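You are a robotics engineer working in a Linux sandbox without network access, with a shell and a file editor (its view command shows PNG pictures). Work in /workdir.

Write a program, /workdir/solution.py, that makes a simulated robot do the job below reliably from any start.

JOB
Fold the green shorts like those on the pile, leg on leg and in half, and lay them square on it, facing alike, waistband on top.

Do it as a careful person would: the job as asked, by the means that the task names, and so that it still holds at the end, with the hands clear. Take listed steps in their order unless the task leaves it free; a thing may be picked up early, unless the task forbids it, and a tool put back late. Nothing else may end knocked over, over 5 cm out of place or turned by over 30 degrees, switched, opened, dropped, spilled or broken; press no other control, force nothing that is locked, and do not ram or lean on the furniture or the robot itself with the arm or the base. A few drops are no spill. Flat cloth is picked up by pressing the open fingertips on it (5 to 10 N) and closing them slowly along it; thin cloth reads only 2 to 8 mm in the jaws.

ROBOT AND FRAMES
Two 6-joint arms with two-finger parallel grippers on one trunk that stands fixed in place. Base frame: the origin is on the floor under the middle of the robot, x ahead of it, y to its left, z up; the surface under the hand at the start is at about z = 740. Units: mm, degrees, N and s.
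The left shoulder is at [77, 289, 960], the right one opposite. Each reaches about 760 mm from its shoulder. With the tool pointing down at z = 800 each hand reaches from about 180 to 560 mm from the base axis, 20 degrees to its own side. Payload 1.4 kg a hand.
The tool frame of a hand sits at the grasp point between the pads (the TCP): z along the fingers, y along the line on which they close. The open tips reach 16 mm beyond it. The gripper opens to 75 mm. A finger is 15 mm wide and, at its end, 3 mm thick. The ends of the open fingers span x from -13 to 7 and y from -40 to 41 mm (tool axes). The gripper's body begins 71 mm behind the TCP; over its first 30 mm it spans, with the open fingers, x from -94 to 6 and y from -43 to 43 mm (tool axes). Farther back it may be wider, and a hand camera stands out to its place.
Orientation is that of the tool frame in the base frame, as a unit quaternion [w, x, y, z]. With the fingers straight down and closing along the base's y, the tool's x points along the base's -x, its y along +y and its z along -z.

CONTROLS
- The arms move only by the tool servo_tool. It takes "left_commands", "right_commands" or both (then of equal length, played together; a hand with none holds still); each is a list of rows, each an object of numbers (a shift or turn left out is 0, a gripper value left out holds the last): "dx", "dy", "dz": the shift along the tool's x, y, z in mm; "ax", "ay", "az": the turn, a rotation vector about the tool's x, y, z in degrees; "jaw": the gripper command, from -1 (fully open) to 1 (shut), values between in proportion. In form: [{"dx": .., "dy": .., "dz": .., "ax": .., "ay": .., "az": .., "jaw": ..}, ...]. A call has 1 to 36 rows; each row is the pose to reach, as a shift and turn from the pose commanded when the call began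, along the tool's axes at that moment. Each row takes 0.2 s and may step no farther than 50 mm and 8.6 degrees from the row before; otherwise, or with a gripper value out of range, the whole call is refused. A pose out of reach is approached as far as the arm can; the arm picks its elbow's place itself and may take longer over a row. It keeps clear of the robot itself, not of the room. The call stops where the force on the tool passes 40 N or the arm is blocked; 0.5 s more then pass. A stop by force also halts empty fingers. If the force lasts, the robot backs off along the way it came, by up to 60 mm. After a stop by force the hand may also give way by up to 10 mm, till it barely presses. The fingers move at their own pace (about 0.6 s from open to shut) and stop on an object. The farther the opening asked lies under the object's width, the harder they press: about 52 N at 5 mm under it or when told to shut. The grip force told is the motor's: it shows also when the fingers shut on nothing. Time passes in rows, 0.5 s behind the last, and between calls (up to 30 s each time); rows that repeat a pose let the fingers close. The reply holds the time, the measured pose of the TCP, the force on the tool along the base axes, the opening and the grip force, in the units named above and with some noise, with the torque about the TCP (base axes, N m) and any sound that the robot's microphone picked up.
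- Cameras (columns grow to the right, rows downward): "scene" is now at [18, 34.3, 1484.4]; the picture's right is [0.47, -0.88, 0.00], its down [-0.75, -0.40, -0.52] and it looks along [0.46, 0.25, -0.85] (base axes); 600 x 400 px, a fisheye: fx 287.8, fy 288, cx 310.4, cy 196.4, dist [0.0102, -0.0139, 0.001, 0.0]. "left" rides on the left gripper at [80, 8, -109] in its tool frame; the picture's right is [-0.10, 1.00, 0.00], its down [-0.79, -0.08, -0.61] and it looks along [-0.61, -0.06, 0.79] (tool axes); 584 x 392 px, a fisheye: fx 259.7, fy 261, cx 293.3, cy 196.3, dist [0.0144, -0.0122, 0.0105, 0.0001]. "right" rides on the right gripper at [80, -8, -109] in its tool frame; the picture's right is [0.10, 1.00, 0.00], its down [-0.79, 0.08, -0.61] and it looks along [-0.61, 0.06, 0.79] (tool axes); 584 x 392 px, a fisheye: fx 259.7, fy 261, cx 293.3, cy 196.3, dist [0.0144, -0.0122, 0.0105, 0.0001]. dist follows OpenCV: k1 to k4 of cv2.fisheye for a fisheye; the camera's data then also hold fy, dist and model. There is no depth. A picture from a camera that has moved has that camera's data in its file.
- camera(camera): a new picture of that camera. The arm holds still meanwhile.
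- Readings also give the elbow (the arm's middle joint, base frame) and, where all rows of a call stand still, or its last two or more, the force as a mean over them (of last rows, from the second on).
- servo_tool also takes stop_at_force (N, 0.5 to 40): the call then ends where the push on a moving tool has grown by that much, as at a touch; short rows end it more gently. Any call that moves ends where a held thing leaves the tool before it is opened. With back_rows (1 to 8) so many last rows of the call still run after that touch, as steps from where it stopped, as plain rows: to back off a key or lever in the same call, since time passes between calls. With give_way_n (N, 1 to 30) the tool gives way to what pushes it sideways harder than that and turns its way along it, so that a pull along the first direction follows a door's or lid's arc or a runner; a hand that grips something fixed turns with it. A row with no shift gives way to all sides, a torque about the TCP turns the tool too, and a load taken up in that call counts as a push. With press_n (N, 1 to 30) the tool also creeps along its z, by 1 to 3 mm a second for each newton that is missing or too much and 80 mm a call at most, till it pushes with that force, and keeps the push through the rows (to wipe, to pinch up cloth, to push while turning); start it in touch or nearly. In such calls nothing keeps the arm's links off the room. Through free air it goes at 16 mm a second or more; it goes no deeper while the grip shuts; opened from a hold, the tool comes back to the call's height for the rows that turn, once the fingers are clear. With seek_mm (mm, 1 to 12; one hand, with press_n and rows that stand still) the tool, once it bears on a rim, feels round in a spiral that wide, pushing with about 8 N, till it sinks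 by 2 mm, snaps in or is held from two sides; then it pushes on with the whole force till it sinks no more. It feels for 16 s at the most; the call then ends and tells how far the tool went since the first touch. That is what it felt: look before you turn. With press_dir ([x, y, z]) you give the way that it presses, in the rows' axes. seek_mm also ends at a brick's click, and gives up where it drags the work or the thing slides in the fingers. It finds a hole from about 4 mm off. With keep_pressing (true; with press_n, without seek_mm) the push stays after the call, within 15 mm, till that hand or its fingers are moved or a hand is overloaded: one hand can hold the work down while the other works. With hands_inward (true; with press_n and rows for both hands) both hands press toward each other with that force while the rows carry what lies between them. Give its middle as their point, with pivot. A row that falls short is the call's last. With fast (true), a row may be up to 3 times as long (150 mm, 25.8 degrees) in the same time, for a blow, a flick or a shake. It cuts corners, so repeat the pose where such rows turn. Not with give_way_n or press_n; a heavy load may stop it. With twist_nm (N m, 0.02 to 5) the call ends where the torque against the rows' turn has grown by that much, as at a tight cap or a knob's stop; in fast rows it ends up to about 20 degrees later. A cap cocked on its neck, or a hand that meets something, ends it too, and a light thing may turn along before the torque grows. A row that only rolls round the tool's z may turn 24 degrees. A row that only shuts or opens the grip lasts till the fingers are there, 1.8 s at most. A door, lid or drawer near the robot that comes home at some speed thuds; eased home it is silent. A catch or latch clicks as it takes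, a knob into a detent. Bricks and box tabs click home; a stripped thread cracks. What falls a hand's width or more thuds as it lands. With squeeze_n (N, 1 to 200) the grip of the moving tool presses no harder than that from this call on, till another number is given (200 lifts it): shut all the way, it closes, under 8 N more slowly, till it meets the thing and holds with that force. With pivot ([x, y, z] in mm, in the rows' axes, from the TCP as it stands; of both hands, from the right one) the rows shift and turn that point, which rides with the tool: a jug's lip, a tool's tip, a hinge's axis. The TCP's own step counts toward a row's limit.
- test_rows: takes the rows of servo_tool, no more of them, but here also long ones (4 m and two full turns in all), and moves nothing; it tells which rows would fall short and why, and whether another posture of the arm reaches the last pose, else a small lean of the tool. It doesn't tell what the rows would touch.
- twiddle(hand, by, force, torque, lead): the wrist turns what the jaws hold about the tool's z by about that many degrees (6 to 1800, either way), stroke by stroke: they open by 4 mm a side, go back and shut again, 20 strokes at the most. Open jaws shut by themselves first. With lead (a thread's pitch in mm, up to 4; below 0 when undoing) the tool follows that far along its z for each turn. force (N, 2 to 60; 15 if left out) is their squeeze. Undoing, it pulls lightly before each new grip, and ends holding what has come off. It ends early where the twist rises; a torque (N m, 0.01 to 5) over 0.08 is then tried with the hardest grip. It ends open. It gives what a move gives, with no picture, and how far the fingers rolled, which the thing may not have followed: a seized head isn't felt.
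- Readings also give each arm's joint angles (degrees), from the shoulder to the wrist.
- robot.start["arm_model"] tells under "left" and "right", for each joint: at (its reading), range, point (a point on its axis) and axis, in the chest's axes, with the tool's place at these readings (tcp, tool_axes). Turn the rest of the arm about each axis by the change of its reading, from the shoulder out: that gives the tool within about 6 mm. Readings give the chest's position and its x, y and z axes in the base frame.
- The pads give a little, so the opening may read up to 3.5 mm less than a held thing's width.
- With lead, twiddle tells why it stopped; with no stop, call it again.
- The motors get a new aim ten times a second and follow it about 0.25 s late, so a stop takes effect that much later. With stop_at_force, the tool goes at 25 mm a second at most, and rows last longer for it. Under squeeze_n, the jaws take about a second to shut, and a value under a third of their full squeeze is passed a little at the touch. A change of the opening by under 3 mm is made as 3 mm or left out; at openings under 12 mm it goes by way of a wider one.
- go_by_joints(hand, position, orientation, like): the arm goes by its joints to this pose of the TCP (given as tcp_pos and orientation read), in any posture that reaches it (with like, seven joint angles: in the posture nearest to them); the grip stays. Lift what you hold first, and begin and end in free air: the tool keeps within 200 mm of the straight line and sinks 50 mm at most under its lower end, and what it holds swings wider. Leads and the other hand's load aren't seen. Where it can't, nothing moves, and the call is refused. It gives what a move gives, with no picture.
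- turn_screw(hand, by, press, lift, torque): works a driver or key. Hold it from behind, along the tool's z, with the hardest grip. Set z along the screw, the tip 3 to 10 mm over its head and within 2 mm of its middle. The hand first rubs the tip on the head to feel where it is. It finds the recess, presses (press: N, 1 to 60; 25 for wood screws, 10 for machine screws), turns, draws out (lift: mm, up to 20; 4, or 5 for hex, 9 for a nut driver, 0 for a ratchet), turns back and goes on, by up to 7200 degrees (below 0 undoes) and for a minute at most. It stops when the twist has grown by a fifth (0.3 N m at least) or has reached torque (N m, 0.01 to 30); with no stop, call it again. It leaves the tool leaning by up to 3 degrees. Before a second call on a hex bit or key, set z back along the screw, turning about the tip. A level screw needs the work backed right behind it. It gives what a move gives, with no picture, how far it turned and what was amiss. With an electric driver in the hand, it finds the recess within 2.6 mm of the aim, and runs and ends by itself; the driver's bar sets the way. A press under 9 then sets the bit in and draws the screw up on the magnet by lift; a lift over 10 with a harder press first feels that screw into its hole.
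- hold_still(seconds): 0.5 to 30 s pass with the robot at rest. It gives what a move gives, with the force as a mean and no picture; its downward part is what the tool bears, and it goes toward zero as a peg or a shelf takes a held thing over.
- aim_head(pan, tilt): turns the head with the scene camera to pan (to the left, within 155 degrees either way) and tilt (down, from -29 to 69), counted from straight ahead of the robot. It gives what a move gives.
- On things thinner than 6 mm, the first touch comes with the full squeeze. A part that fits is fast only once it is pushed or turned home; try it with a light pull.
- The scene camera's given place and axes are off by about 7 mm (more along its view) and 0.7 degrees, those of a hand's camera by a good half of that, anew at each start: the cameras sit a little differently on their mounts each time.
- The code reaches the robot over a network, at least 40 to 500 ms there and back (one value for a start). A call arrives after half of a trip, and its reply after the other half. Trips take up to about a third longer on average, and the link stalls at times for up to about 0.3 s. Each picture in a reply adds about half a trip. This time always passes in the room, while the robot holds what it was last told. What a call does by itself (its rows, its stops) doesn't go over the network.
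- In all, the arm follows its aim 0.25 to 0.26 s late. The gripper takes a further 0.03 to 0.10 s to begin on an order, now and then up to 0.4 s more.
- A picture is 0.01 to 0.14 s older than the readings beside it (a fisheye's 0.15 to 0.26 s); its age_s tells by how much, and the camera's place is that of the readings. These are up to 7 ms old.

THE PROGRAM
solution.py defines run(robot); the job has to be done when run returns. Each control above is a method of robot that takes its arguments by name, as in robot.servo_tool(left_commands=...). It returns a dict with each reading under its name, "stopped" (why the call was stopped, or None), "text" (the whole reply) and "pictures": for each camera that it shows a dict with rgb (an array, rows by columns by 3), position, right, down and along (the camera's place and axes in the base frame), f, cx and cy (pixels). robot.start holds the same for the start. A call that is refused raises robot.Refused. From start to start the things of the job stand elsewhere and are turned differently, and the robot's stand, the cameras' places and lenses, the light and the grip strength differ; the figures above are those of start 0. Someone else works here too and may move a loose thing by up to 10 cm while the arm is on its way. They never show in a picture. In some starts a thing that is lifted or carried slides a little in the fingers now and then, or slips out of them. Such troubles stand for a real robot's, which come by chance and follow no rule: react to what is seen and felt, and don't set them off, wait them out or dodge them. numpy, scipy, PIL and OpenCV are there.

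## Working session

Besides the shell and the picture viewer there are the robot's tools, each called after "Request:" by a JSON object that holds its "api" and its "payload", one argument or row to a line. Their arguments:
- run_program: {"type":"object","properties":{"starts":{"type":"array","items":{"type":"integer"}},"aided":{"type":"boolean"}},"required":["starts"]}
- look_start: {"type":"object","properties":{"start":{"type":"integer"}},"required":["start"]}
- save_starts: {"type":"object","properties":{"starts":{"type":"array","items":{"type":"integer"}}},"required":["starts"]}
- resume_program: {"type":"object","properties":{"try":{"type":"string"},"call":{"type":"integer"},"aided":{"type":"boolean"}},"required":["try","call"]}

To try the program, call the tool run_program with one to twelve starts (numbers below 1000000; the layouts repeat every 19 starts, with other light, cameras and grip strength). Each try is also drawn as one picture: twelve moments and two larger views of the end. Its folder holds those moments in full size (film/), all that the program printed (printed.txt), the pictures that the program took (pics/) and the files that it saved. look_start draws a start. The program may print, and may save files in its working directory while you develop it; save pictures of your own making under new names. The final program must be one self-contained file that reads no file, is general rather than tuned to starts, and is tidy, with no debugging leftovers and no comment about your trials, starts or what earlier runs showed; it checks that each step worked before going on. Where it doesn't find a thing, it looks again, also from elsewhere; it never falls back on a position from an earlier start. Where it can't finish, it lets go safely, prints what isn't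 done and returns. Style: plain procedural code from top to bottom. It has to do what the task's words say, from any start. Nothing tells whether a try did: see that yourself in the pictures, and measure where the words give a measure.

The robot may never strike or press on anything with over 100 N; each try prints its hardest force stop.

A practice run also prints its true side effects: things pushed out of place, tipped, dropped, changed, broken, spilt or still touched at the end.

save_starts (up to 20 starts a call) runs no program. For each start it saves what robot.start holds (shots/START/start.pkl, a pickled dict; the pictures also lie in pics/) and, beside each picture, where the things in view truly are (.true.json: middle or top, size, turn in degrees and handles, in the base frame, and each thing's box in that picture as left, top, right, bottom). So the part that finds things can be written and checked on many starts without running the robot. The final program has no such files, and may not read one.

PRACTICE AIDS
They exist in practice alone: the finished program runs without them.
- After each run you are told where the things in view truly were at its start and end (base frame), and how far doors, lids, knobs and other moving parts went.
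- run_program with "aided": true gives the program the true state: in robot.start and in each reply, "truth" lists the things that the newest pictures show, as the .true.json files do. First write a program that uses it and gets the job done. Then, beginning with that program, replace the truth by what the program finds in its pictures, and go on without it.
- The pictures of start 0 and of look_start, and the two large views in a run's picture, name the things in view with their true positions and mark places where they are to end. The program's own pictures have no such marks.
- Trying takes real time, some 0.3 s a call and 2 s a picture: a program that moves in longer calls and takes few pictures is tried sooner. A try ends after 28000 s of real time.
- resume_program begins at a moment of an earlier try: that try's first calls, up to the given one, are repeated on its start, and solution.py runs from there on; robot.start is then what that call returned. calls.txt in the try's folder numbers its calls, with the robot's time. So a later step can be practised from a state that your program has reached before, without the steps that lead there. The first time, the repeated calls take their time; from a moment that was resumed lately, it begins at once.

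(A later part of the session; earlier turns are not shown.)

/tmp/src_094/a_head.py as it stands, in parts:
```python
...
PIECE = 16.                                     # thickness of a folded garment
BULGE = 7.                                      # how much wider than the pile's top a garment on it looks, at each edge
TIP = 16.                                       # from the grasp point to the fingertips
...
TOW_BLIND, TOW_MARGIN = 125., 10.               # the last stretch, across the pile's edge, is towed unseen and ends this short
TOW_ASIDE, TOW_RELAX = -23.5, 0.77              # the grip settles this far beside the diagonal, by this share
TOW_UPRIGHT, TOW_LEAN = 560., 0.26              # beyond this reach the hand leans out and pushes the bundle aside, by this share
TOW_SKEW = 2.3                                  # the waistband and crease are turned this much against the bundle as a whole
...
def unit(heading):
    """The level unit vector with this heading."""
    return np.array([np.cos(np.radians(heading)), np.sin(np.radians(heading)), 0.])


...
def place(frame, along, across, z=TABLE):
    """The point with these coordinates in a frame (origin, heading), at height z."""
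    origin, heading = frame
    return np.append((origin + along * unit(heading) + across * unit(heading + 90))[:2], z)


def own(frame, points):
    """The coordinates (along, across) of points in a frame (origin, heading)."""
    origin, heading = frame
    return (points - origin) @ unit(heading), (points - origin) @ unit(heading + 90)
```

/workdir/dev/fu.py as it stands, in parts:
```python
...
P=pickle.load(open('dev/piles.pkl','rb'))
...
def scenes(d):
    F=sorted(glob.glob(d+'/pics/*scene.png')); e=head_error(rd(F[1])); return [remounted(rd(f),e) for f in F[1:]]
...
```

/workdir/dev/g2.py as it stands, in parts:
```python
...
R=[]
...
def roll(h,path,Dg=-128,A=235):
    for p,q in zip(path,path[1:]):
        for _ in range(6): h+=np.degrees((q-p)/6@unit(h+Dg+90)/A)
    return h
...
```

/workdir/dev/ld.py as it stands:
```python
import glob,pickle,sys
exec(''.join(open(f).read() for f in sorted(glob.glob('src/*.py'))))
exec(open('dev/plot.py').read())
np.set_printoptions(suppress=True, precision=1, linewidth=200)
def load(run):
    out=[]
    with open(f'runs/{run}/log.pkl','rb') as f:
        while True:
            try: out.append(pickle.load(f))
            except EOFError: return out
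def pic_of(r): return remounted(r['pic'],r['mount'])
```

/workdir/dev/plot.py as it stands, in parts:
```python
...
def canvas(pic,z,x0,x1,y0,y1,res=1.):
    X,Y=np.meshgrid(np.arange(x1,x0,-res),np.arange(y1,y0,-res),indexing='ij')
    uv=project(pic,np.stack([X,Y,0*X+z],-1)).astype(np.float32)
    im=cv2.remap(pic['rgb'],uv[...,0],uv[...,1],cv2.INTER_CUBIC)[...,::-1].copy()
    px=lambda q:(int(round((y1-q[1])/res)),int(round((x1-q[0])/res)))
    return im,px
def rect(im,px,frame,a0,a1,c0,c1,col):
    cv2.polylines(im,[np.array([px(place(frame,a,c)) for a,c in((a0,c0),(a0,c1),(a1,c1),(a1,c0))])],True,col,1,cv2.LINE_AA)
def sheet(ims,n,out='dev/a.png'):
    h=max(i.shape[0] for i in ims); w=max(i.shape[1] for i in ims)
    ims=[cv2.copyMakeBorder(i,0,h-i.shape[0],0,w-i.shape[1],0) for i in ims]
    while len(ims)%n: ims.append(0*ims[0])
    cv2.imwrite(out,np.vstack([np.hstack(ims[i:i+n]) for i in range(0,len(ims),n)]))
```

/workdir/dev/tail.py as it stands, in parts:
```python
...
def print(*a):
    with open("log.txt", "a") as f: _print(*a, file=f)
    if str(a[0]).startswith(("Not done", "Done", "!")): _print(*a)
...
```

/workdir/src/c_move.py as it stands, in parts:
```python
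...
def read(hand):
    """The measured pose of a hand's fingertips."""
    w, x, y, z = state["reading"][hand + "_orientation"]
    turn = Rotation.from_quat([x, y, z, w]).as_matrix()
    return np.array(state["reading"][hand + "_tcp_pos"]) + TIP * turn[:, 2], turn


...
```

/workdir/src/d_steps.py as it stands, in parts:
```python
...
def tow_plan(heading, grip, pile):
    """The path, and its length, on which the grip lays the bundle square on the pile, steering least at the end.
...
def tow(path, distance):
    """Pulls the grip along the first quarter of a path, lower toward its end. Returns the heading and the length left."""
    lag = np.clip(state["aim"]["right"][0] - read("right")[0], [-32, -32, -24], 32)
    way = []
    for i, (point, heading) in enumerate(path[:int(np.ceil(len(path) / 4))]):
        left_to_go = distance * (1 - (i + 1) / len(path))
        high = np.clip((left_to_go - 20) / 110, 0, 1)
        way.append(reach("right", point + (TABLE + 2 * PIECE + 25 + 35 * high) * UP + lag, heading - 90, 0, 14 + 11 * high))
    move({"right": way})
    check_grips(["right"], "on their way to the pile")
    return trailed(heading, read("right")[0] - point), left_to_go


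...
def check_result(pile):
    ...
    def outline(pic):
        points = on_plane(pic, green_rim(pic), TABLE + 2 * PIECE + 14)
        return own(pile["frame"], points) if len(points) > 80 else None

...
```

```bash
cd /workdir; for d in runs/093_start{157,159,161,163,164,166,168,180}; do echo == $d; awk '/===== lay_on_pile/,/===== flatten_bundle/' $d/log.txt | grep -v TRUTH | grep -v bundle_in | grep -v look# | tail -14 | head -11 | cut -c1-170; done
```

```text
== runs/093_start157
 110 servo t=218.0 [21s] R [ 382 -539  824] [-102    1   23] F=[ 2  0 -2] M=-0.06 w=6.5 g=39  
      plan from [-12.6, [-110.1, -81.5], {'frame': [[429.6, -536.8, 0.0], -13.0], 'length': 269.8, 'width': 299.7}, 1.6] dist 96 end [[306.6, -596.2, 0.0], -13.0]
 111 servo t=219.1 [18s] R [ 357 -556  819] [-103    2   21] F=[1 3 0] M=-0.12 w=6.5 g=39  
      plan from [-13.1, [-110.1, -81.5], {'frame': [[429.6, -536.8, 0.0], -13.0], 'length': 269.8, 'width': 299.7}, 1.6] dist 64 end [[306.8, -596.4, 0.0], -13.1]
 112 servo t=220.3 [19s] R [ 330 -571  806] [-103    1   18] F=[0 4 0] M=-0.16 w=6.5 g=39  
      plan from [-14.4, [-110.1, -81.5], {'frame': [[429.6, -536.8, 0.0], -13.0], 'length': 269.8, 'width': 299.7}, 1.6] dist 35 end [[306.8, -596.5, 0.0], -13.0]
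 113 servo t=221.4 [18s] R [ 307 -596  804] [-102    1   17] F=[1 4 0] M=-0.12 w=6.5 g=39  
      plan from [-8.3, [-117.0, -90.4], {'frame': [[429.6, -536.8, 0.0], -13.0], 'length': 269.8, 'width': 299.7}] dist 14 end [[295.7, -603.4, 0.0], -8.9]
 115 servo t=222.9 [17s] R [ 296 -605  804] [-99   2  17] F=[1 4 0] M=-0.14 w=6.5 g=39  
      plan from [-7.3, [-119.2, -90.0], {'frame': [[429.6, -536.8, 0.0], -13.0], 'length': 269.8, 'width': 299.7}] dist 3 end [[292.6, -604.1, 0.0], -7.9]
 117 servo t=224.5 [15s] R [ 291 -608  803] [-99   3  16] F=[0 1 0] M=-0.08 w=35.5 g=0  
== runs/093_start159
 115 servo t=220.2 [17s] R [ 372 -513  831] [-77   1  23] F=[-1  4 -1] M=0.01 w=6.5 g=36  
      plan from [12.0, [-111.0, -86.5], {'frame': [[419.7, -508.3, 0.0], 13.0], 'length': 271.3, 'width': 300.7}, 1.3] dist 115 end [[335.3, -621.2, 0.0], 14.4]
 116 servo t=221.3 [14s] R [ 368 -547  820] [-75   0  21] F=[-1  4 -1] M=-0.05 w=6.5 g=36  
      plan from [14.6, [-111.0, -86.5], {'frame': [[419.7, -508.3, 0.0], 13.0], 'length': 271.3, 'width': 300.7}, 1.3] dist 81 end [[335.3, -621.2, 0.0], 14.4]
 117 servo t=222.3 [16s] R [ 356 -584  806] [-74   0  18] F=[-1  4  0] M=-0.10 w=6.7 g=37  
      plan from [15.5, [-111.0, -86.5], {'frame': [[419.7, -508.3, 0.0], 13.0], 'length': 271.3, 'width': 300.7}, 1.3] dist 43 end [[335.3, -621.1, 0.0], 14.3]
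 118 servo t=223.4 [16s] R [ 339 -621  799] [-75   0  16] F=[-2  5  0] M=-0.14 w=6.7 g=37  
      plan from [18.3, [-124.3, -91.3], {'frame': [[419.7, -508.3, 0.0], 13.0], 'length': 271.3, 'width': 300.7}] dist 17 end [[324.1, -629.7, 0.0], 15.7]
 120 servo t=224.5 [14s] R [ 324 -632  797] [-74   0  16] F=[1 4 1] M=-0.13 w=6.7 g=37  
      plan from [14.9, [-119.2, -96.1], {'frame': [[419.7, -508.3, 0.0], 13.0], 'length': 271.3, 'width': 300.7}] dist 0 end [[324.3, -632.2, 0.0], 14.9]
 122 servo t=225.8 [15s] R [ 319 -638  797] [-75   1  15] F=[-1  2  0] M=-0.04 w=35.7 g=0  
== runs/093_start161
      plan from [25.1, [-126.6, -103.9], {'frame': [[404.7, -723.5, 0.0], 27.0], 'length': 274.3, 'width': 301.2}, -2.0] dist 97 end [[344.8, -875.4, 0.0], 30.1]
 123 servo t=241.5 [19s] R [ 341 -807  812] [-64  26  21] F=[0 5 1] M=-0.05 w=6.3 g=48  
      plan from [26.3, [-126.6, -103.9], {'frame': [[404.7, -723.5, 0.0], 27.0], 'length': 274.3, 'width': 301.2}, -2.0] dist 68 end [[345.3, -875.5, 0.0], 30.3]
 124 servo t=242.6 [20s] R [ 346 -834  811] [-64  31  19] F=[-2  7  3] M=-0.14 w=6.3 g=49  
      plan from [28.7, [-126.6, -103.9], {'frame': [[404.7, -723.5, 0.0], 27.0], 'length': 274.3, 'width': 301.2}, -2.0] dist 41 end [[346.2, -875.6, 0.0], 30.4]
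 125 servo t=243.7 [18s] R [ 354 -873  811] [-64  40  18] F=[-2  9  6] M=-0.21 w=6.5 g=50  
      plan from [30.8, [-136.7, -101.4], {'frame': [[404.7, -723.5, 0.0], 27.0], 'length': 274.3, 'width': 301.2}] dist 15 end [[339.9, -878.8, 0.0], 27.6]
 127 servo t=245.0 [16s] R [ 350 -880  810] [-64  42  21] F=[0 8 8] M=-0.16 w=6.5 g=50  
      plan from [30.1, [-138.0, -100.9], {'frame': [[404.7, -723.5, 0.0], 27.0], 'length': 274.3, 'width': 301.2}] dist 8 end [[342.1, -882.8, 0.0], 28.3]
 129 servo t=246.3 [14s] R [ 351 -882  811] [-64  43  20] F=[0 5 7] M=-0.24 w=6.5 g=50  
 130 servo t=247.4 [12s] R [ 329 -902  798] [-62  44  13] F=[0 1 2] M=-0.06 w=36.4 g=0  
== runs/093_start163
 125 servo t=244.2 [20s] R [ 389 -651  821] [-83   0  23] F=[ 2  0 -1] M=-0.05 w=6.6 g=40  
      plan from [5.4, [-109.5, -101.4], {'frame': [[435.4, -631.2, 0.0], 4.5], 'length': 270.0, 'width': 301.3}, -1.9] dist 107 end [[338.6, -744.2, 0.0], 7.3]
 126 servo t=245.4 [18s] R [ 367 -676  821] [-85   1  20] F=[ 0  4 -1] M=-0.10 w=7.0 g=40  
      plan from [4.2, [-109.5, -101.4], {'frame': [[435.4, -631.2, 0.0], 4.5], 'length': 270.0, 'width': 301.3}, -1.9] dist 75 end [[338.9, -744.5, 0.0], 7.5]
 127 servo t=246.6 [18s] R [ 352 -709  812] [-84   1  17] F=[-2  6 -1] M=-0.13 w=7.0 g=40  
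      plan from [5.7, [-109.5, -101.4], {'frame': [[435.4, -631.2, 0.0], 4.5], 'length': 270.0, 'width': 301.3}, -1.9] dist 38 end [[339.7, -744.9, 0.0], 7.6]
 128 servo t=247.8 [16s] R [ 339 -742  807] [-82   7  16] F=[ 2 -2  1] M=-0.13 w=7.0 g=40  
      plan from [6.2, [-122.2, -116.2], {'frame': [[435.4, -631.2, 0.0], 4.5], 'length': 270.0, 'width': 301.3}] dist 22 end [[328.4, -761.2, 0.0], 6.4]
 130 servo t=249.2 [12s] R [ 330 -759  808] [-83   9  16] F=[1 4 0] M=-0.12 w=7.0 g=40  
      plan from [7.8, [-121.6, -114.7], {'frame': [[435.4, -631.2, 0.0], 4.5], 'length': 270.0, 'width': 301.3}] dist 2 end [[328.6, -760.5, 0.0], 7.5]
 132 servo t=250.8 [14s] R [ 322 -771  808] [-84  11  14] F=[0 1 0] M=0.00 w=35.9 g=0  
== runs/093_start164
      plan from [12.9, [-125.9, -66.7], {'frame': [[504.8, -504.4, 0.0], 6.0], 'length': 271.6, 'width': 302.6}, 3.2] dist 103 end [[390.0, -589.5, 0.0], 5.8]
 106 servo t=220.6 [22s] R [ 443 -544  821] [-79  -1  20] F=[2 0 0] M=-0.07 w=6.6 g=32  
      plan from [11.2, [-125.9, -66.7], {'frame': [[504.8, -504.4, 0.0], 6.0], 'length': 271.6, 'width': 302.6}, 3.2] dist 70 end [[390.0, -589.3, 0.0], 5.5]
 107 servo t=221.8 [23s] R [ 419 -565  808] [-81   0  18] F=[1 0 1] M=-0.06 w=6.6 g=32  
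      plan from [8.6, [-125.9, -66.7], {'frame': [[504.8, -504.4, 0.0], 6.0], 'length': 271.6, 'width': 302.6}, 3.2] dist 38 end [[389.8, -588.9, 0.0], 5.4]
 108 servo t=223.0 [20s] R [ 392 -586  799] [-84  -1  17] F=[1 2 2] M=-0.10 w=6.6 g=32  
      plan from [8.5, [-122.2, -73.4], {'frame': [[504.8, -504.4, 0.0], 6.0], 'length': 271.6, 'width': 302.6}] dist 8 end [[392.0, -594.8, 0.0], 9.6]
 110 servo t=224.8 [22s] R [ 391 -589  796] [-80  -2  17] F=[0 4 2] M=-0.17 w=6.8 g=33  
      plan from [9.1, [-124.3, -74.5], {'frame': [[504.8, -504.4, 0.0], 6.0], 'length': 271.6, 'width': 302.6}] dist 7 end [[390.0, -596.2, 0.0], 9.7]
 112 servo t=226.3 [16s] R [ 389 -596  797] [-80  -2  17] F=[0 5 1] M=-0.13 w=6.8 g=33  
 113 servo t=227.4 [14s] R [ 380 -605  793] [-80  -1  15] F=[-2  2  0] M=-0.02 w=35.7 g=0  
== runs/093_start166
 110 servo t=223.2 [23s] R [ 386 -515  834] [-93   0  24] F=[ 0  2 -1] M=0.00 w=7.1 g=25  
      plan from [-3.8, [-103.2, -84.9], {'frame': [[440.5, -522.3, 0.0], 4.5], 'length': 270.1, 'width': 301.1}, 0.9] dist 110 end [[347.7, -618.1, 0.0], 4.4]
 111 servo t=224.4 [16s] R [ 371 -544  815] [-91  -1  20] F=[1 3 0] M=-0.05 w=7.1 g=25  
      plan from [-1.9, [-103.2, -84.9], {'frame': [[440.5, -522.3, 0.0], 4.5], 'length': 270.1, 'width': 301.1}, 0.9] dist 78 end [[348.1, -618.4, 0.0], 4.6]
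 112 servo t=225.6 [17s] R [ 360 -581  804] [-88  -1  17] F=[0 4 0] M=-0.10 w=7.1 g=26  
      plan from [1.6, [-103.2, -84.9], {'frame': [[440.5, -522.3, 0.0], 4.5], 'length': 270.1, 'width': 301.1}, 0.9] dist 40 end [[348.8, -618.9, 0.0], 4.7]
 113 servo t=226.8 [17s] R [ 349 -617  799] [-85  -2  16] F=[-1  5  0] M=-0.11 w=7.1 g=25  
      plan from [4.8, [-115.6, -93.9], {'frame': [[440.5, -522.3, 0.0], 4.5], 'length': 270.1, 'width': 301.1}] dist 16 end [[339.8, -629.8, 0.0], 4.6]
 115 servo t=228.8 [25s] R [ 341 -630  796] [-85  -2  15] F=[-1  5  0] M=-0.13 w=7.1 g=26  
      plan from [5.5, [-115.6, -92.7], {'frame': [[440.5, -522.3, 0.0], 4.5], 'length': 270.1, 'width': 301.1}] dist 0 end [[341.0, -630.0, 0.0], 5.5]
 117 servo t=230.9 [26s] R [ 335 -635  796] [-85  -1  15] F=[-2  2  0] M=-0.01 w=36.0 g=0  
== runs/093_start168
      plan from [18.3, [-89.9, -66.3], {'frame': [[424.4, -623.0, 0.0], 22.0], 'length': 272.2, 'width': 300.1}, -2.7] dist 106 end [[369.6, -719.5, 0.0], 25.0]
 118 servo t=244.8 [20s] R [ 367 -647  816] [-70  -2  21] F=[-2  6 -2] M=-0.13 w=6.7 g=33  
      plan from [19.6, [-89.9, -66.3], {'frame': [[424.4, -623.0, 0.0], 22.0], 'length': 272.2, 'width': 300.1}, -2.7] dist 73 end [[370.0, -719.7, 0.0], 25.2]
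 119 servo t=246.0 [20s] R [ 367 -680  806] [-67   2  18] F=[0 3 0] M=-0.11 w=6.8 g=34  
      plan from [22.0, [-89.9, -66.3], {'frame': [[424.4, -623.0, 0.0], 22.0], 'length': 272.2, 'width': 300.1}, -2.7] dist 40 end [[370.8, -719.8, 0.0], 25.4]
 120 servo t=247.3 [16s] R [ 370 -706  799] [-64   7  17] F=[-3  6  2] M=-0.16 w=6.9 g=34  
      plan from [27.9, [-99.3, -68.6], {'frame': [[424.4, -623.0, 0.0], 22.0], 'length': 272.2, 'width': 300.1}] dist 23 end [[360.3, -727.6, 0.0], 26.5]
 122 servo t=249.0 [19s] R [ 365 -720  799] [-65   8  17] F=[1 2 3] M=-0.13 w=6.9 g=34  
      plan from [26.1, [-98.0, -76.3], {'frame': [[424.4, -623.0, 0.0], 22.0], 'length': 272.2, 'width': 300.1}] dist 13 end [[364.0, -733.6, 0.0], 26.6]
 124 servo t=250.7 [17s] R [ 364 -725  796] [-64  10  18] F=[2 1 4] M=-0.15 w=7.2 g=36  
 125 servo t=252.0 [16s] R [ 359 -745  791] [-64  14  15] F=[1 0 1] M=-0.06 w=36.2 g=0  
== runs/093_start180
 123 servo t=239.9 [22s] R [ 353 -782  835] [-62  23  19] F=[-2  7 -1] M=-0.07 w=5.8 g=36  
      plan from [27.6, [-127.9, -107.4], {'frame': [[403.4, -723.5, 0.0], 26.5], 'length': 272.3, 'width': 299.3}, -0.8] dist 97 end [[343.0, -879.0, 0.0], 29.2]
 124 servo t=241.0 [14s] R [ 351 -815  818] [-63  28  18] F=[ 0  2 -1] M=-0.13 w=5.8 g=37  
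      plan from [28.5, [-127.9, -107.4], {'frame': [[403.4, -723.5, 0.0], 26.5], 'length': 272.3, 'width': 299.3}, -0.8] dist 65 end [[343.3, -879.1, 0.0], 29.2]
 125 servo t=242.1 [16s] R [ 350 -850  815] [-65  34  13] F=[ 2 -1  1] M=-0.13 w=6.0 g=37  
      plan from [29.6, [-127.9, -107.4], {'frame': [[403.4, -723.5, 0.0], 26.5], 'length': 272.3, 'width': 299.3}, -0.8] dist 30 end [[343.7, -879.1, 0.0], 29.2]
 126 servo t=243.4 [17s] R [ 349 -878  813] [-60  42  13] F=[-3  8  3] M=-0.07 w=6.0 g=37  
      plan from [30.4, [-132.0, -106.8], {'frame': [[403.4, -723.5, 0.0], 26.5], 'length': 272.3, 'width': 299.3}] dist 8 end [[340.7, -881.2, 0.0], 28.6]
 128 servo t=244.6 [21s] R [ 345 -883  816] [-61  42  13] F=[ 1 -1  2] M=-0.10 w=6.0 g=37  
      plan from [29.8, [-132.4, -107.2], {'frame': [[403.4, -723.5, 0.0], 26.5], 'length': 272.3, 'width': 299.3}] dist 3 end [[342.1, -883.9, 0.0], 29.2]
 130 servo t=246.1 [18s] R [ 332 -897  818] [-61  44  11] F=[0 0 1] M=-0.07 w=36.0 g=0  
```

```bash
cd /workdir; cat > dev/h4.py <<'E'
import sys; sys.argv=sys.argv[:1]
exec(open('dev/fu.py').read())
ims=[]
for run in ('094_start225','094_start219','094_start210'):
    d='runs/'+run; fr=P[int(d.split('start')[1])%19]; S=scenes(d); c=fr[0]
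    for pic in S[-5:-1]:
        im,px=canvas(pic,782,c[0]-260,c[0]+220,c[1]-260,c[1]+240,500/470)
        im=np.clip(im*(215/np.percentile(im,90)),0,255).astype(np.uint8)
        rect(im,px,fr,-139,139,-158.5,158.5,(255,0,255)); ims.append(im)
sheet(ims,4)
E
python3 dev/h4.py
```

```text
(no output)
```

View /workdir/dev/a.png

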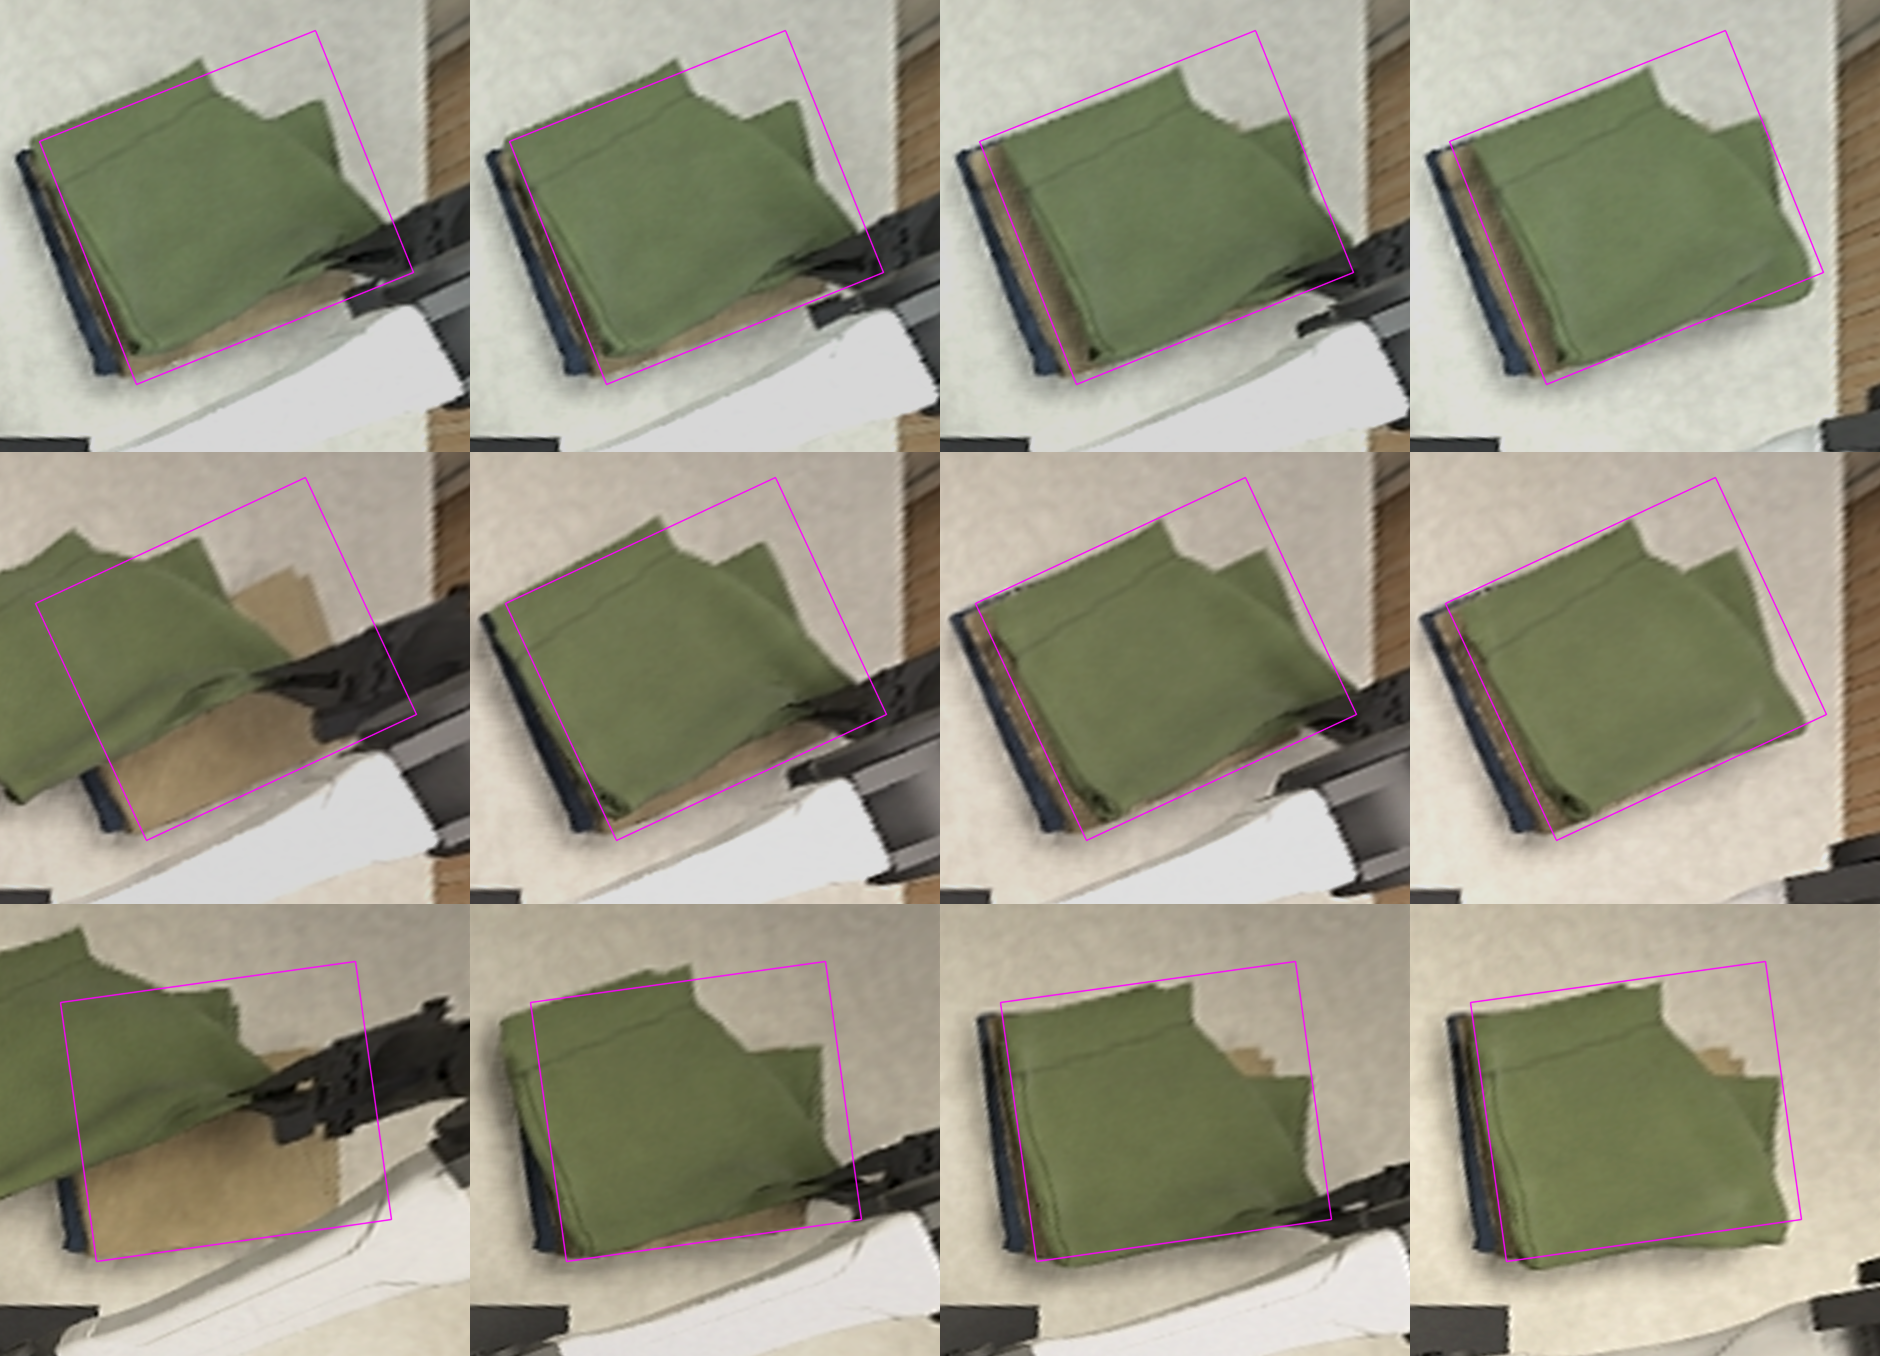

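```bash
cd /workdir; cat > dev/h5.py <<'E'
import sys; sys.argv.append('x')
exec(open('dev/g2.py').read())
from multiprocessing import Pool
seen={}
for r in D: seen[int(r['d'].split('start')[1])%19]=r
def true(left,first):
    if first: return -119,184
    return np.interp(left,[60,190,310,400],[-132,-129,-123,-115]),np.interp(left,[60,190,310,400],[242,185,200,210])
def path_const(tip,heading,steering,distance): return _tp(tip,heading,steering,distance)
_tp=tow_path
def path_var(tip,heading,steering,distance):
    path=[]
    for i,angle in enumerate(steering):
        dg=np.interp(distance*(1-(i+.5)/len(steering)),[150,400],[-128,-117]); A=np.interp(distance*(1-(i+.5)/len(steering)),[120,160],[235,200])
        for _ in range(3):
            shift=distance/len(steering)/3*unit(heading+dg+angle)
            tip,heading=tip+shift,heading+np.degrees(shift@unit(heading+dg+90)/A)
        path.append((tip,heading))
    return path
def sim(a):
    global read,tow_path
    lay,mode,seed=a; r=seen[lay]; rng=np.random.default_rng(seed); tow_path=path_var if mode else path_const
    L0=r['L'][0]; tip=L0['tip']*[1,1,0]; h=L0['F'][1]; pile=r['pile']; grip=np.array([-110.,-90.]); hs=h; first=True
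    for _ in range(20):
        read=lambda hand:(tip,None)
        path,dist=tow_plan(hs,grip,pile); k=int(np.ceil(len(path)/4)); left=dist*(1-k/len(path)); blind=dist<=TOW_BLIND or (not first and not looked)
        for i,(p,hp) in enumerate(path[:k]):
            dg,A=(-128,235) if blind else true(dist*(1-(i+.5)/len(path)),first); h=roll(h,[tip,p],dg,A); tip=p
        first=False; looked=left>TOW_BLIND
        if not blind: h+=rng.normal()*1.2
        hs=h+rng.normal()*0.7 if looked else hp
        if looked: arr=h
        if left<1: break
    m=place((tip,h),*-grip); d,p=own((pile['frame'][0],pile['frame'][1]-128),m)
    return p,h-pile['frame'][1]-TOW_SKEW,arr-pile['frame'][1]
J=[(l,m,s) for l in sorted(seen) for m in (0,1) for s in range(3)]
with Pool() as pool: R=dict(zip(J,pool.map(sim,J)))
for l in sorted(seen):
    print(l,seen[l]['pile']['frame'][0][:2].round(),seen[l]['pile']['frame'][1],*[np.mean([R[l,m,s] for s in range(3)],0).round(1) for m in (0,1)])
for m in (0,1): print(m,np.sqrt(np.mean([np.square(v) for k,v in R.items() if k[1]==m],0)).round(1))
E
nproc; time timeout 280 python3 dev/h5.py
```

```text
2
0 [ 400. -583.] 12.0 [ 0.5 -0.1 -3.2] [-2.2  0.8  6.8]
1 [ 387. -614.] 8.5 [-0.   0.1 -3.9] [-1.3  0.5  9.2]
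2 [ 411. -650.] -2.0 [ 2.5 -0.9 -2.1] [-2.   0.8  7.3]
3 [ 420. -606.] 13.5 [ 0.3 -0.  -3. ] [-2.   0.8  7.5]
4 [ 370. -523.] 5.5 [ 1.5 -0.4 -4.5] [-2.3  0.9  6.8]
5 [ 430. -537.] -13.0 [ 2.5 -0.8 13.9] [-1.6  0.7 13.1]
6 [ 398. -582.] -14.0 [ 4.4 -1.6 -0.5] [-1.5  0.6 10.1]
7 [ 420. -508.] 13.0 [ 2.  -0.6 -4.3] [-1.3  0.4 11.2]
8 [ 449. -524.] 9.5 [ 2.2 -0.6 -3.4] [-1.7  0.7  6.2]
9 [ 403. -724.] 26.5 [-0.9  0.4  0.6] [-1.5  0.5  6.1]
10 [ 425. -665.] 25.5 [ 0.3 -0.1 -0.9] [-2.3  0.8  7.1]
11 [ 435. -631.] 4.5 [ 1.  -0.2 -2.1] [-2.1  0.8  7.1]
12 [ 418. -611.] 23.22518598864872 [-0.5  0.3  0.2] [-2.1  0.7  7.8]
13 [ 368. -489.] -22.0 [ 4.2 -1.4 12.5] [-1.3  0.6 10.6]
14 [ 441. -522.] 4.5 [ 2.6 -0.8 -2.3] [-1.1  0.5  9.9]
15 [ 368. -624.] 22.0 [-0.3  0.1 -0.4] [-2.3  0.8  7.2]
16 [ 424. -623.] 22.0 [ 0.7 -0.2 -0.5] [-1.6  0.5  8.7]
17 [ 444. -481.] -3.0 [ 2.5 -0.8 10.7] [-1.4  0.6  9.4]
18 [ 339. -543.] 5.0 [ 1.1 -0.3 -4.4] [-1.8  0.6  9.3]
0 [2.5 0.9 5.6]
1 [2.1 0.8 8.8]
real	0m36.533s
user	1m6.280s
sys	0m0.096s
```

```bash
cd /workdir; sed -i 's/^BULGE = 7\.  /BULGE = 10. /; s/TOW_ASIDE, TOW_RELAX = -23.5, 0.77/TOW_ASIDE, TOW_RELAX = -20.5, 0.77/' src/a_head.py
sed -i 's/read("right")\[0\], \[-32, -32, -24\], 32)/read("right")[0], -25, 25)/; s/green_rim(pic), TABLE + 2 \* PIECE + 14)/green_rim(pic), TABLE + 2 * PIECE + 3)/' src/d_steps.py
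diff -r src /tmp/src_094; python3 dev/build.py final; cp -r src /tmp/src_095
```

```text
diff -r src/a_head.py /tmp/src_094/a_head.py
22c22
< BULGE = 10.                                     # how much wider than the pile's top a garment on it looks, at each edge
---
> BULGE = 7.                                      # how much wider than the pile's top a garment on it looks, at each edge
39c39
< TOW_ASIDE, TOW_RELAX = -20.5, 0.77              # the grip settles this far beside the diagonal, by this share
---
> TOW_ASIDE, TOW_RELAX = -23.5, 0.77              # the grip settles this far beside the diagonal, by this share
diff -r src/d_steps.py /tmp/src_094/d_steps.py
342c342
<     lag = np.clip(state["aim"]["right"][0] - read("right")[0], -25, 25)
---
>     lag = np.clip(state["aim"]["right"][0] - read("right")[0], [-32, -32, -24], 32)
402c402
<         points = on_plane(pic, green_rim(pic), TABLE + 2 * PIECE + 3)
---
>         points = on_plane(pic, green_rim(pic), TABLE + 2 * PIECE + 14)
```

Request:
{"api": "run_program", "payload": {
  "starts": [229,233,235,237,239,240,241,242,243,244,245,246]
}}

```text
start 229: the program ran to its end; ended at 287 s after 147 calls; force stops 0; side effects: none; picture: runs/095_start229/film.png
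truly, at the start (base frame, mm): green shorts middle [528.0, -65.0, 743.0], its own corners (two of the hem, then the upper outer ends) [[272.0, 237.0, 746.0], [309.0, -396.0, 747.0], [781.0, -249.0, 747.0], [757.0, 143.0, 751.0]], the middle of its top edge [770.0, -51.0, 742.0], 100% lying open; folded beige shorts middle [385.0, -619.0, 764.0], turned -82.0 degrees; folded blue shorts middle [379.0, -616.0, 748.0], turned -84.0 degrees
truly, at the end (base frame, mm): green shorts middle [365.0, -608.0, 781.0], its own corners (two of the hem, then the upper outer ends) [[470.0, -757.0, 780.0], [461.0, -753.0, 773.0], [519.0, -646.0, 803.0], [528.0, -631.0, 780.0]], the middle of its top edge [481.0, -460.0, 786.0], 30% lying open; folded beige shorts middle [385.0, -619.0, 764.0], turned -82.0 degrees; folded blue shorts middle [379.0, -616.0, 748.0], turned -84.0 degrees
truly, parts that move: radio volume knob turns from 0 (shut) to 270 (open) degrees: 0 at the start, 0 to 0 on the way, 0 at the end; radio tuning knob turns from 0 (shut) to 270 (open) degrees: 0 at the start, 0 to 0 on the way, 0 at the end
Done: the shorts lie folded on the pile.

start 233: the program ran to its end; ended at 297 s after 124 calls; force stops 0; side effects: none; picture: runs/095_start233/film.png
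truly, at the start (base frame, mm): green shorts middle [432.0, 42.0, 743.0], its own corners (two of the hem, then the upper outer ends) [[167.0, 337.0, 746.0], [223.0, -295.0, 746.0], [690.0, -134.0, 747.0], [655.0, 257.0, 751.0]], the middle of its top edge [673.0, 63.0, 742.0], 100% lying open
truly, at the end (base frame, mm): green shorts middle [419.0, -527.0, 781.0], its own corners (two of the hem, then the upper outer ends) [[430.0, -715.0, 790.0], [418.0, -708.0, 766.0], [544.0, -619.0, 798.0], [566.0, -602.0, 775.0]], the middle of its top edge [593.0, -436.0, 785.0], 31% lying open; folded beige shorts middle [427.0, -542.0, 764.0], turned -103.0 degrees; folded blue shorts middle [425.0, -531.0, 748.0], turned -106.0 degrees
truly, parts that move: radio volume knob turns from 0 (shut) to 270 (open) degrees: 0 at the start, 0 to 0 on the way, 0 at the end; radio tuning knob turns from 0 (shut) to 270 (open) degrees: 0 at the start, 0 to 0 on the way, 0 at the end
Done: the shorts lie folded on the pile.

start 235: the program ran to its end; ended at 261 s after 130 calls; force stops 0; side effects: none; picture: runs/095_start235/film.png
truly, at the start (base frame, mm): green shorts middle [546.0, 83.0, 743.0], its own corners (two of the hem, then the upper outer ends) [[278.0, 375.0, 746.0], [340.0, -256.0, 746.0], [806.0, -91.0, 747.0], [767.0, 300.0, 751.0]], the middle of its top edge [787.0, 107.0, 742.0], 100% lying open
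truly, at the end (base frame, mm): green shorts middle [398.0, -504.0, 781.0], its own corners (two of the hem, then the upper outer ends) [[502.0, -656.0, 784.0], [492.0, -659.0, 773.0], [551.0, -520.0, 804.0], [548.0, -501.0, 776.0]], the middle of its top edge [502.0, -340.0, 782.0], 30% lying open; folded beige shorts middle [420.0, -514.0, 764.0], turned -77.0 degrees; folded blue shorts middle [414.0, -509.0, 748.0], turned -80.0 degrees
truly, parts that move: radio volume knob turns from 0 (shut) to 270 (open) degrees: 0 at the start, 0 to 0 on the way, 0 at the end; radio tuning knob turns from 0 (shut) to 270 (open) degrees: 0 at the start, 0 to 0 on the way, 0 at the end
Done: the shorts lie folded on the pile.

start 237: the program ran to its end; ended at 283 s after 140 calls; force stops 0; side effects: none; picture: runs/095_start237/film.png
truly, at the start (base frame, mm): green shorts middle [459.0, -46.0, 743.0], its own corners (two of the hem, then the upper outer ends) [[257.0, 295.0, 746.0], [188.0, -335.0, 746.0], [678.0, -269.0, 747.0], [720.0, 122.0, 751.0]], the middle of its top edge [700.0, -72.0, 742.0], 100% lying open
truly, at the end (base frame, mm): green shorts middle [385.0, -718.0, 781.0], its own corners (two of the hem, then the upper outer ends) [[532.0, -836.0, 771.0], [510.0, -840.0, 773.0], [545.0, -696.0, 801.0], [544.0, -691.0, 776.0]], the middle of its top edge [458.0, -530.0, 779.0], 31% lying open; folded beige shorts middle [405.0, -728.0, 764.0], turned -64.0 degrees; folded blue shorts middle [387.0, -715.0, 748.0], turned -67.0 degrees
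truly, parts that move: radio volume knob turns from 0 (shut) to 270 (open) degrees: 0 at the start, 0 to 0 on the way, 0 at the end; radio tuning knob turns from 0 (shut) to 270 (open) degrees: 0 at the start, 0 to 0 on the way, 0 at the end
Done: the shorts lie folded on the pile.

start 239: the program ran to its end; ended at 302 s after 145 calls; force stops 0; side effects: none; picture: runs/095_start239/film.png
truly, at the start (base frame, mm): green shorts middle [472.0, 43.0, 743.0], its own corners (two of the hem, then the upper outer ends) [[278.0, 389.0, 746.0], [195.0, -240.0, 746.0], [686.0, -185.0, 747.0], [736.0, 205.0, 751.0]], the middle of its top edge [712.0, 12.0, 742.0], 100% lying open
truly, at the end (base frame, mm): green shorts middle [411.0, -635.0, 781.0], its own corners (two of the hem, then the upper outer ends) [[504.0, -801.0, 768.0], [480.0, -801.0, 765.0], [556.0, -675.0, 807.0], [562.0, -671.0, 778.0]], the middle of its top edge [545.0, -489.0, 778.0], 31% lying open; folded beige shorts middle [433.0, -637.0, 764.0], turned -86.0 degrees; folded blue shorts middle [426.0, -636.0, 748.0], turned -89.0 degrees
truly, parts that move: radio volume knob turns from 0 (shut) to 270 (open) degrees: 0 at the start, 0 to 0 on the way, 0 at the end; radio tuning knob turns from 0 (shut) to 270 (open) degrees: 0 at the start, 0 to 0 on the way, 0 at the end
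Done: the shorts lie folded on the pile.

start 240: the program ran to its end; ended at 262 s after 134 calls; force stops 0; side effects: none; picture: runs/095_start240/film.png
truly, at the start (base frame, mm): green shorts middle [512.0, 118.0, 743.0], its own corners (two of the hem, then the upper outer ends) [[214.0, 379.0, 746.0], [344.0, -241.0, 746.0], [789.0, -27.0, 747.0], [708.0, 357.0, 751.0]], the middle of its top edge [749.0, 167.0, 742.0], 100% lying open
truly, at the end (base frame, mm): green shorts middle [489.0, -496.0, 781.0], its own corners (two of the hem, then the upper outer ends) [[565.0, -668.0, 788.0], [538.0, -665.0, 771.0], [637.0, -526.0, 807.0], [633.0, -538.0, 777.0]], the middle of its top edge [623.0, -358.0, 773.0], 30% lying open
truly, parts that move: radio volume knob turns from 0 (shut) to 270 (open) degrees: 0 at the start, 0 to 0 on the way, 0 at the end; radio tuning knob turns from 0 (shut) to 270 (open) degrees: 0 at the start, 0 to 0 on the way, 0 at the end
Not done: the shorts are not square on the pile: their edges lie [  3.  10. -25.  13.] mm beyond it (far, near, left, right)

start 241: the program ran to its end; ended at 234 s after 118 calls; force stops 0; side effects: none; picture: runs/095_start241/film.png
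truly, at the start (base frame, mm): green shorts middle [456.0, 137.0, 743.0], its own corners (two of the hem, then the upper outer ends) [[204.0, 443.0, 746.0], [233.0, -191.0, 746.0], [706.0, -50.0, 747.0], [688.0, 342.0, 751.0]], the middle of its top edge [698.0, 148.0, 742.0], 100% lying open; folded beige shorts middle [364.0, -492.0, 764.0], turned -112.0 degrees
truly, at the end (base frame, mm): green shorts middle [362.0, -479.0, 781.0], its own corners (two of the hem, then the upper outer ends) [[368.0, -668.0, 777.0], [331.0, -658.0, 768.0], [490.0, -578.0, 796.0], [478.0, -591.0, 777.0]], the middle of its top edge [550.0, -418.0, 773.0], 32% lying open; folded beige shorts middle [363.0, -492.0, 764.0], turned -112.0 degrees; folded blue shorts middle [370.0, -477.0, 748.0], turned -115.0 degrees
truly, parts that move: radio volume knob turns from 0 (shut) to 270 (open) degrees: 0 at the start, 0 to 0 on the way, 0 at the end; radio tuning knob turns from 0 (shut) to 270 (open) degrees: 0 at the start, 0 to 0 on the way, 0 at the end
Done: the shorts lie folded on the pile.

start 242: the program ran to its end; ended at 241 s after 128 calls; force stops 0; side effects: none; picture: runs/095_start242/film.png
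truly, at the start (base frame, mm): green shorts middle [476.0, 132.0, 743.0], its own corners (two of the hem, then the upper outer ends) [[183.0, 398.0, 746.0], [303.0, -225.0, 746.0], [751.0, -17.0, 747.0], [676.0, 368.0, 751.0]], the middle of its top edge [714.0, 177.0, 742.0], 100% lying open
truly, at the end (base frame, mm): green shorts middle [434.0, -528.0, 780.0], its own corners (two of the hem, then the upper outer ends) [[515.0, -686.0, 777.0], [479.0, -700.0, 748.0], [593.0, -574.0, 797.0], [592.0, -558.0, 771.0]], the middle of its top edge [583.0, -383.0, 781.0], 33% lying open; folded beige shorts middle [440.0, -528.0, 764.0], turned -86.0 degrees
truly, parts that move: radio volume knob turns from 0 (shut) to 270 (open) degrees: 0 at the start, 0 to 0 on the way, 0 at the end; radio tuning knob turns from 0 (shut) to 270 (open) degrees: 0 at the start, 0 to 0 on the way, 0 at the end
Done: the shorts lie folded on the pile.

start 243: the program ran to its end; ended at 269 s after 137 calls; force stops 0; side effects: none; picture: runs/095_start243/film.png
truly, at the start (base frame, mm): green shorts middle [462.0, 3.0, 743.0], its own corners (two of the hem, then the upper outer ends) [[239.0, 331.0, 746.0], [210.0, -302.0, 746.0], [694.0, -206.0, 747.0], [712.0, 186.0, 751.0]], the middle of its top edge [704.0, -8.0, 742.0], 100% lying open
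truly, at the end (base frame, mm): green shorts middle [349.0, -629.0, 780.0], its own corners (two of the hem, then the upper outer ends) [[469.0, -764.0, 790.0], [462.0, -759.0, 773.0], [512.0, -642.0, 795.0], [518.0, -613.0, 775.0]], the middle of its top edge [455.0, -462.0, 784.0], 31% lying open; folded beige shorts middle [367.0, -628.0, 764.0], turned -68.0 degrees; folded blue shorts middle [352.0, -617.0, 748.0], turned -71.0 degrees
truly, parts that move: radio volume knob turns from 0 (shut) to 270 (open) degrees: 0 at the start, 0 to 0 on the way, 0 at the end; radio tuning knob turns from 0 (shut) to 270 (open) degrees: 0 at the start, 0 to 0 on the way, 0 at the end
Done: the shorts lie folded on the pile.

start 244: the program ran to its end; ended at 291 s after 130 calls; force stops 0; side effects: none; picture: runs/095_start244/film.png
truly, at the start (base frame, mm): green shorts middle [473.0, -1.0, 743.0], its own corners (two of the hem, then the upper outer ends) [[229.0, 311.0, 746.0], [242.0, -323.0, 746.0], [719.0, -194.0, 747.0], [710.0, 198.0, 751.0]], the middle of its top edge [715.0, 4.0, 742.0], 100% lying open
truly, at the end (base frame, mm): green shorts middle [389.0, -618.0, 781.0], its own corners (two of the hem, then the upper outer ends) [[524.0, -733.0, 791.0], [519.0, -755.0, 773.0], [543.0, -614.0, 799.0], [538.0, -597.0, 774.0]], the middle of its top edge [465.0, -440.0, 782.0], 31% lying open; folded beige shorts middle [425.0, -628.0, 764.0], turned -68.0 degrees; folded blue shorts middle [410.0, -617.0, 748.0], turned -71.0 degrees
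truly, parts that move: radio volume knob turns from 0 (shut) to 270 (open) degrees: 0 at the start, 0 to 0 on the way, 0 at the end; radio tuning knob turns from 0 (shut) to 270 (open) degrees: 0 at the start, 0 to 0 on the way, 0 at the end
Done: the shorts lie folded on the pile.

start 245: the program ran to its end; ended at 282 s after 126 calls; force stops 0; side effects: none; picture: runs/095_start245/film.png
truly, at the start (base frame, mm): green shorts middle [439.0, 90.0, 743.0], its own corners (two of the hem, then the upper outer ends) [[184.0, 393.0, 746.0], [219.0, -240.0, 746.0], [691.0, -94.0, 747.0], [669.0, 298.0, 751.0]], the middle of its top edge [681.0, 104.0, 742.0], 100% lying open
truly, at the end (base frame, mm): green shorts middle [438.0, -474.0, 781.0], its own corners (two of the hem, then the upper outer ends) [[493.0, -655.0, 783.0], [465.0, -661.0, 764.0], [571.0, -543.0, 795.0], [589.0, -525.0, 771.0]], the middle of its top edge [595.0, -351.0, 786.0], 31% lying open
truly, parts that move: radio volume knob turns from 0 (shut) to 270 (open) degrees: 0 at the start, 0 to 0 on the way, 0 at the end; radio tuning knob turns from 0 (shut) to 270 (open) degrees: 0 at the start, 0 to 0 on the way, 0 at the end
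Done: the shorts lie folded on the pile.

start 246: the program ran to its end; ended at 283 s after 136 calls; force stops 0; side effects: none; picture: runs/095_start246/film.png
truly, at the start (base frame, mm): green shorts middle [469.0, 27.0, 743.0], its own corners (two of the hem, then the upper outer ends) [[279.0, 375.0, 746.0], [188.0, -252.0, 746.0], [679.0, -203.0, 747.0], [736.0, 185.0, 751.0]], the middle of its top edge [708.0, -7.0, 742.0], 100% lying open
truly, at the end (base frame, mm): green shorts middle [320.0, -534.0, 781.0], its own corners (two of the hem, then the upper outer ends) [[414.0, -700.0, 777.0], [369.0, -705.0, 770.0], [477.0, -558.0, 798.0], [469.0, -577.0, 778.0]], the middle of its top edge [454.0, -392.0, 774.0], 31% lying open; folded beige shorts middle [337.0, -546.0, 764.0], turned -85.0 degrees; folded blue shorts middle [330.0, -545.0, 748.0], turned -88.0 degrees
truly, parts that move: radio volume knob turns from 0 (shut) to 270 (open) degrees: 0 at the start, 0 to 0 on the way, 0 at the end
Done: the shorts lie folded on the pile.
```

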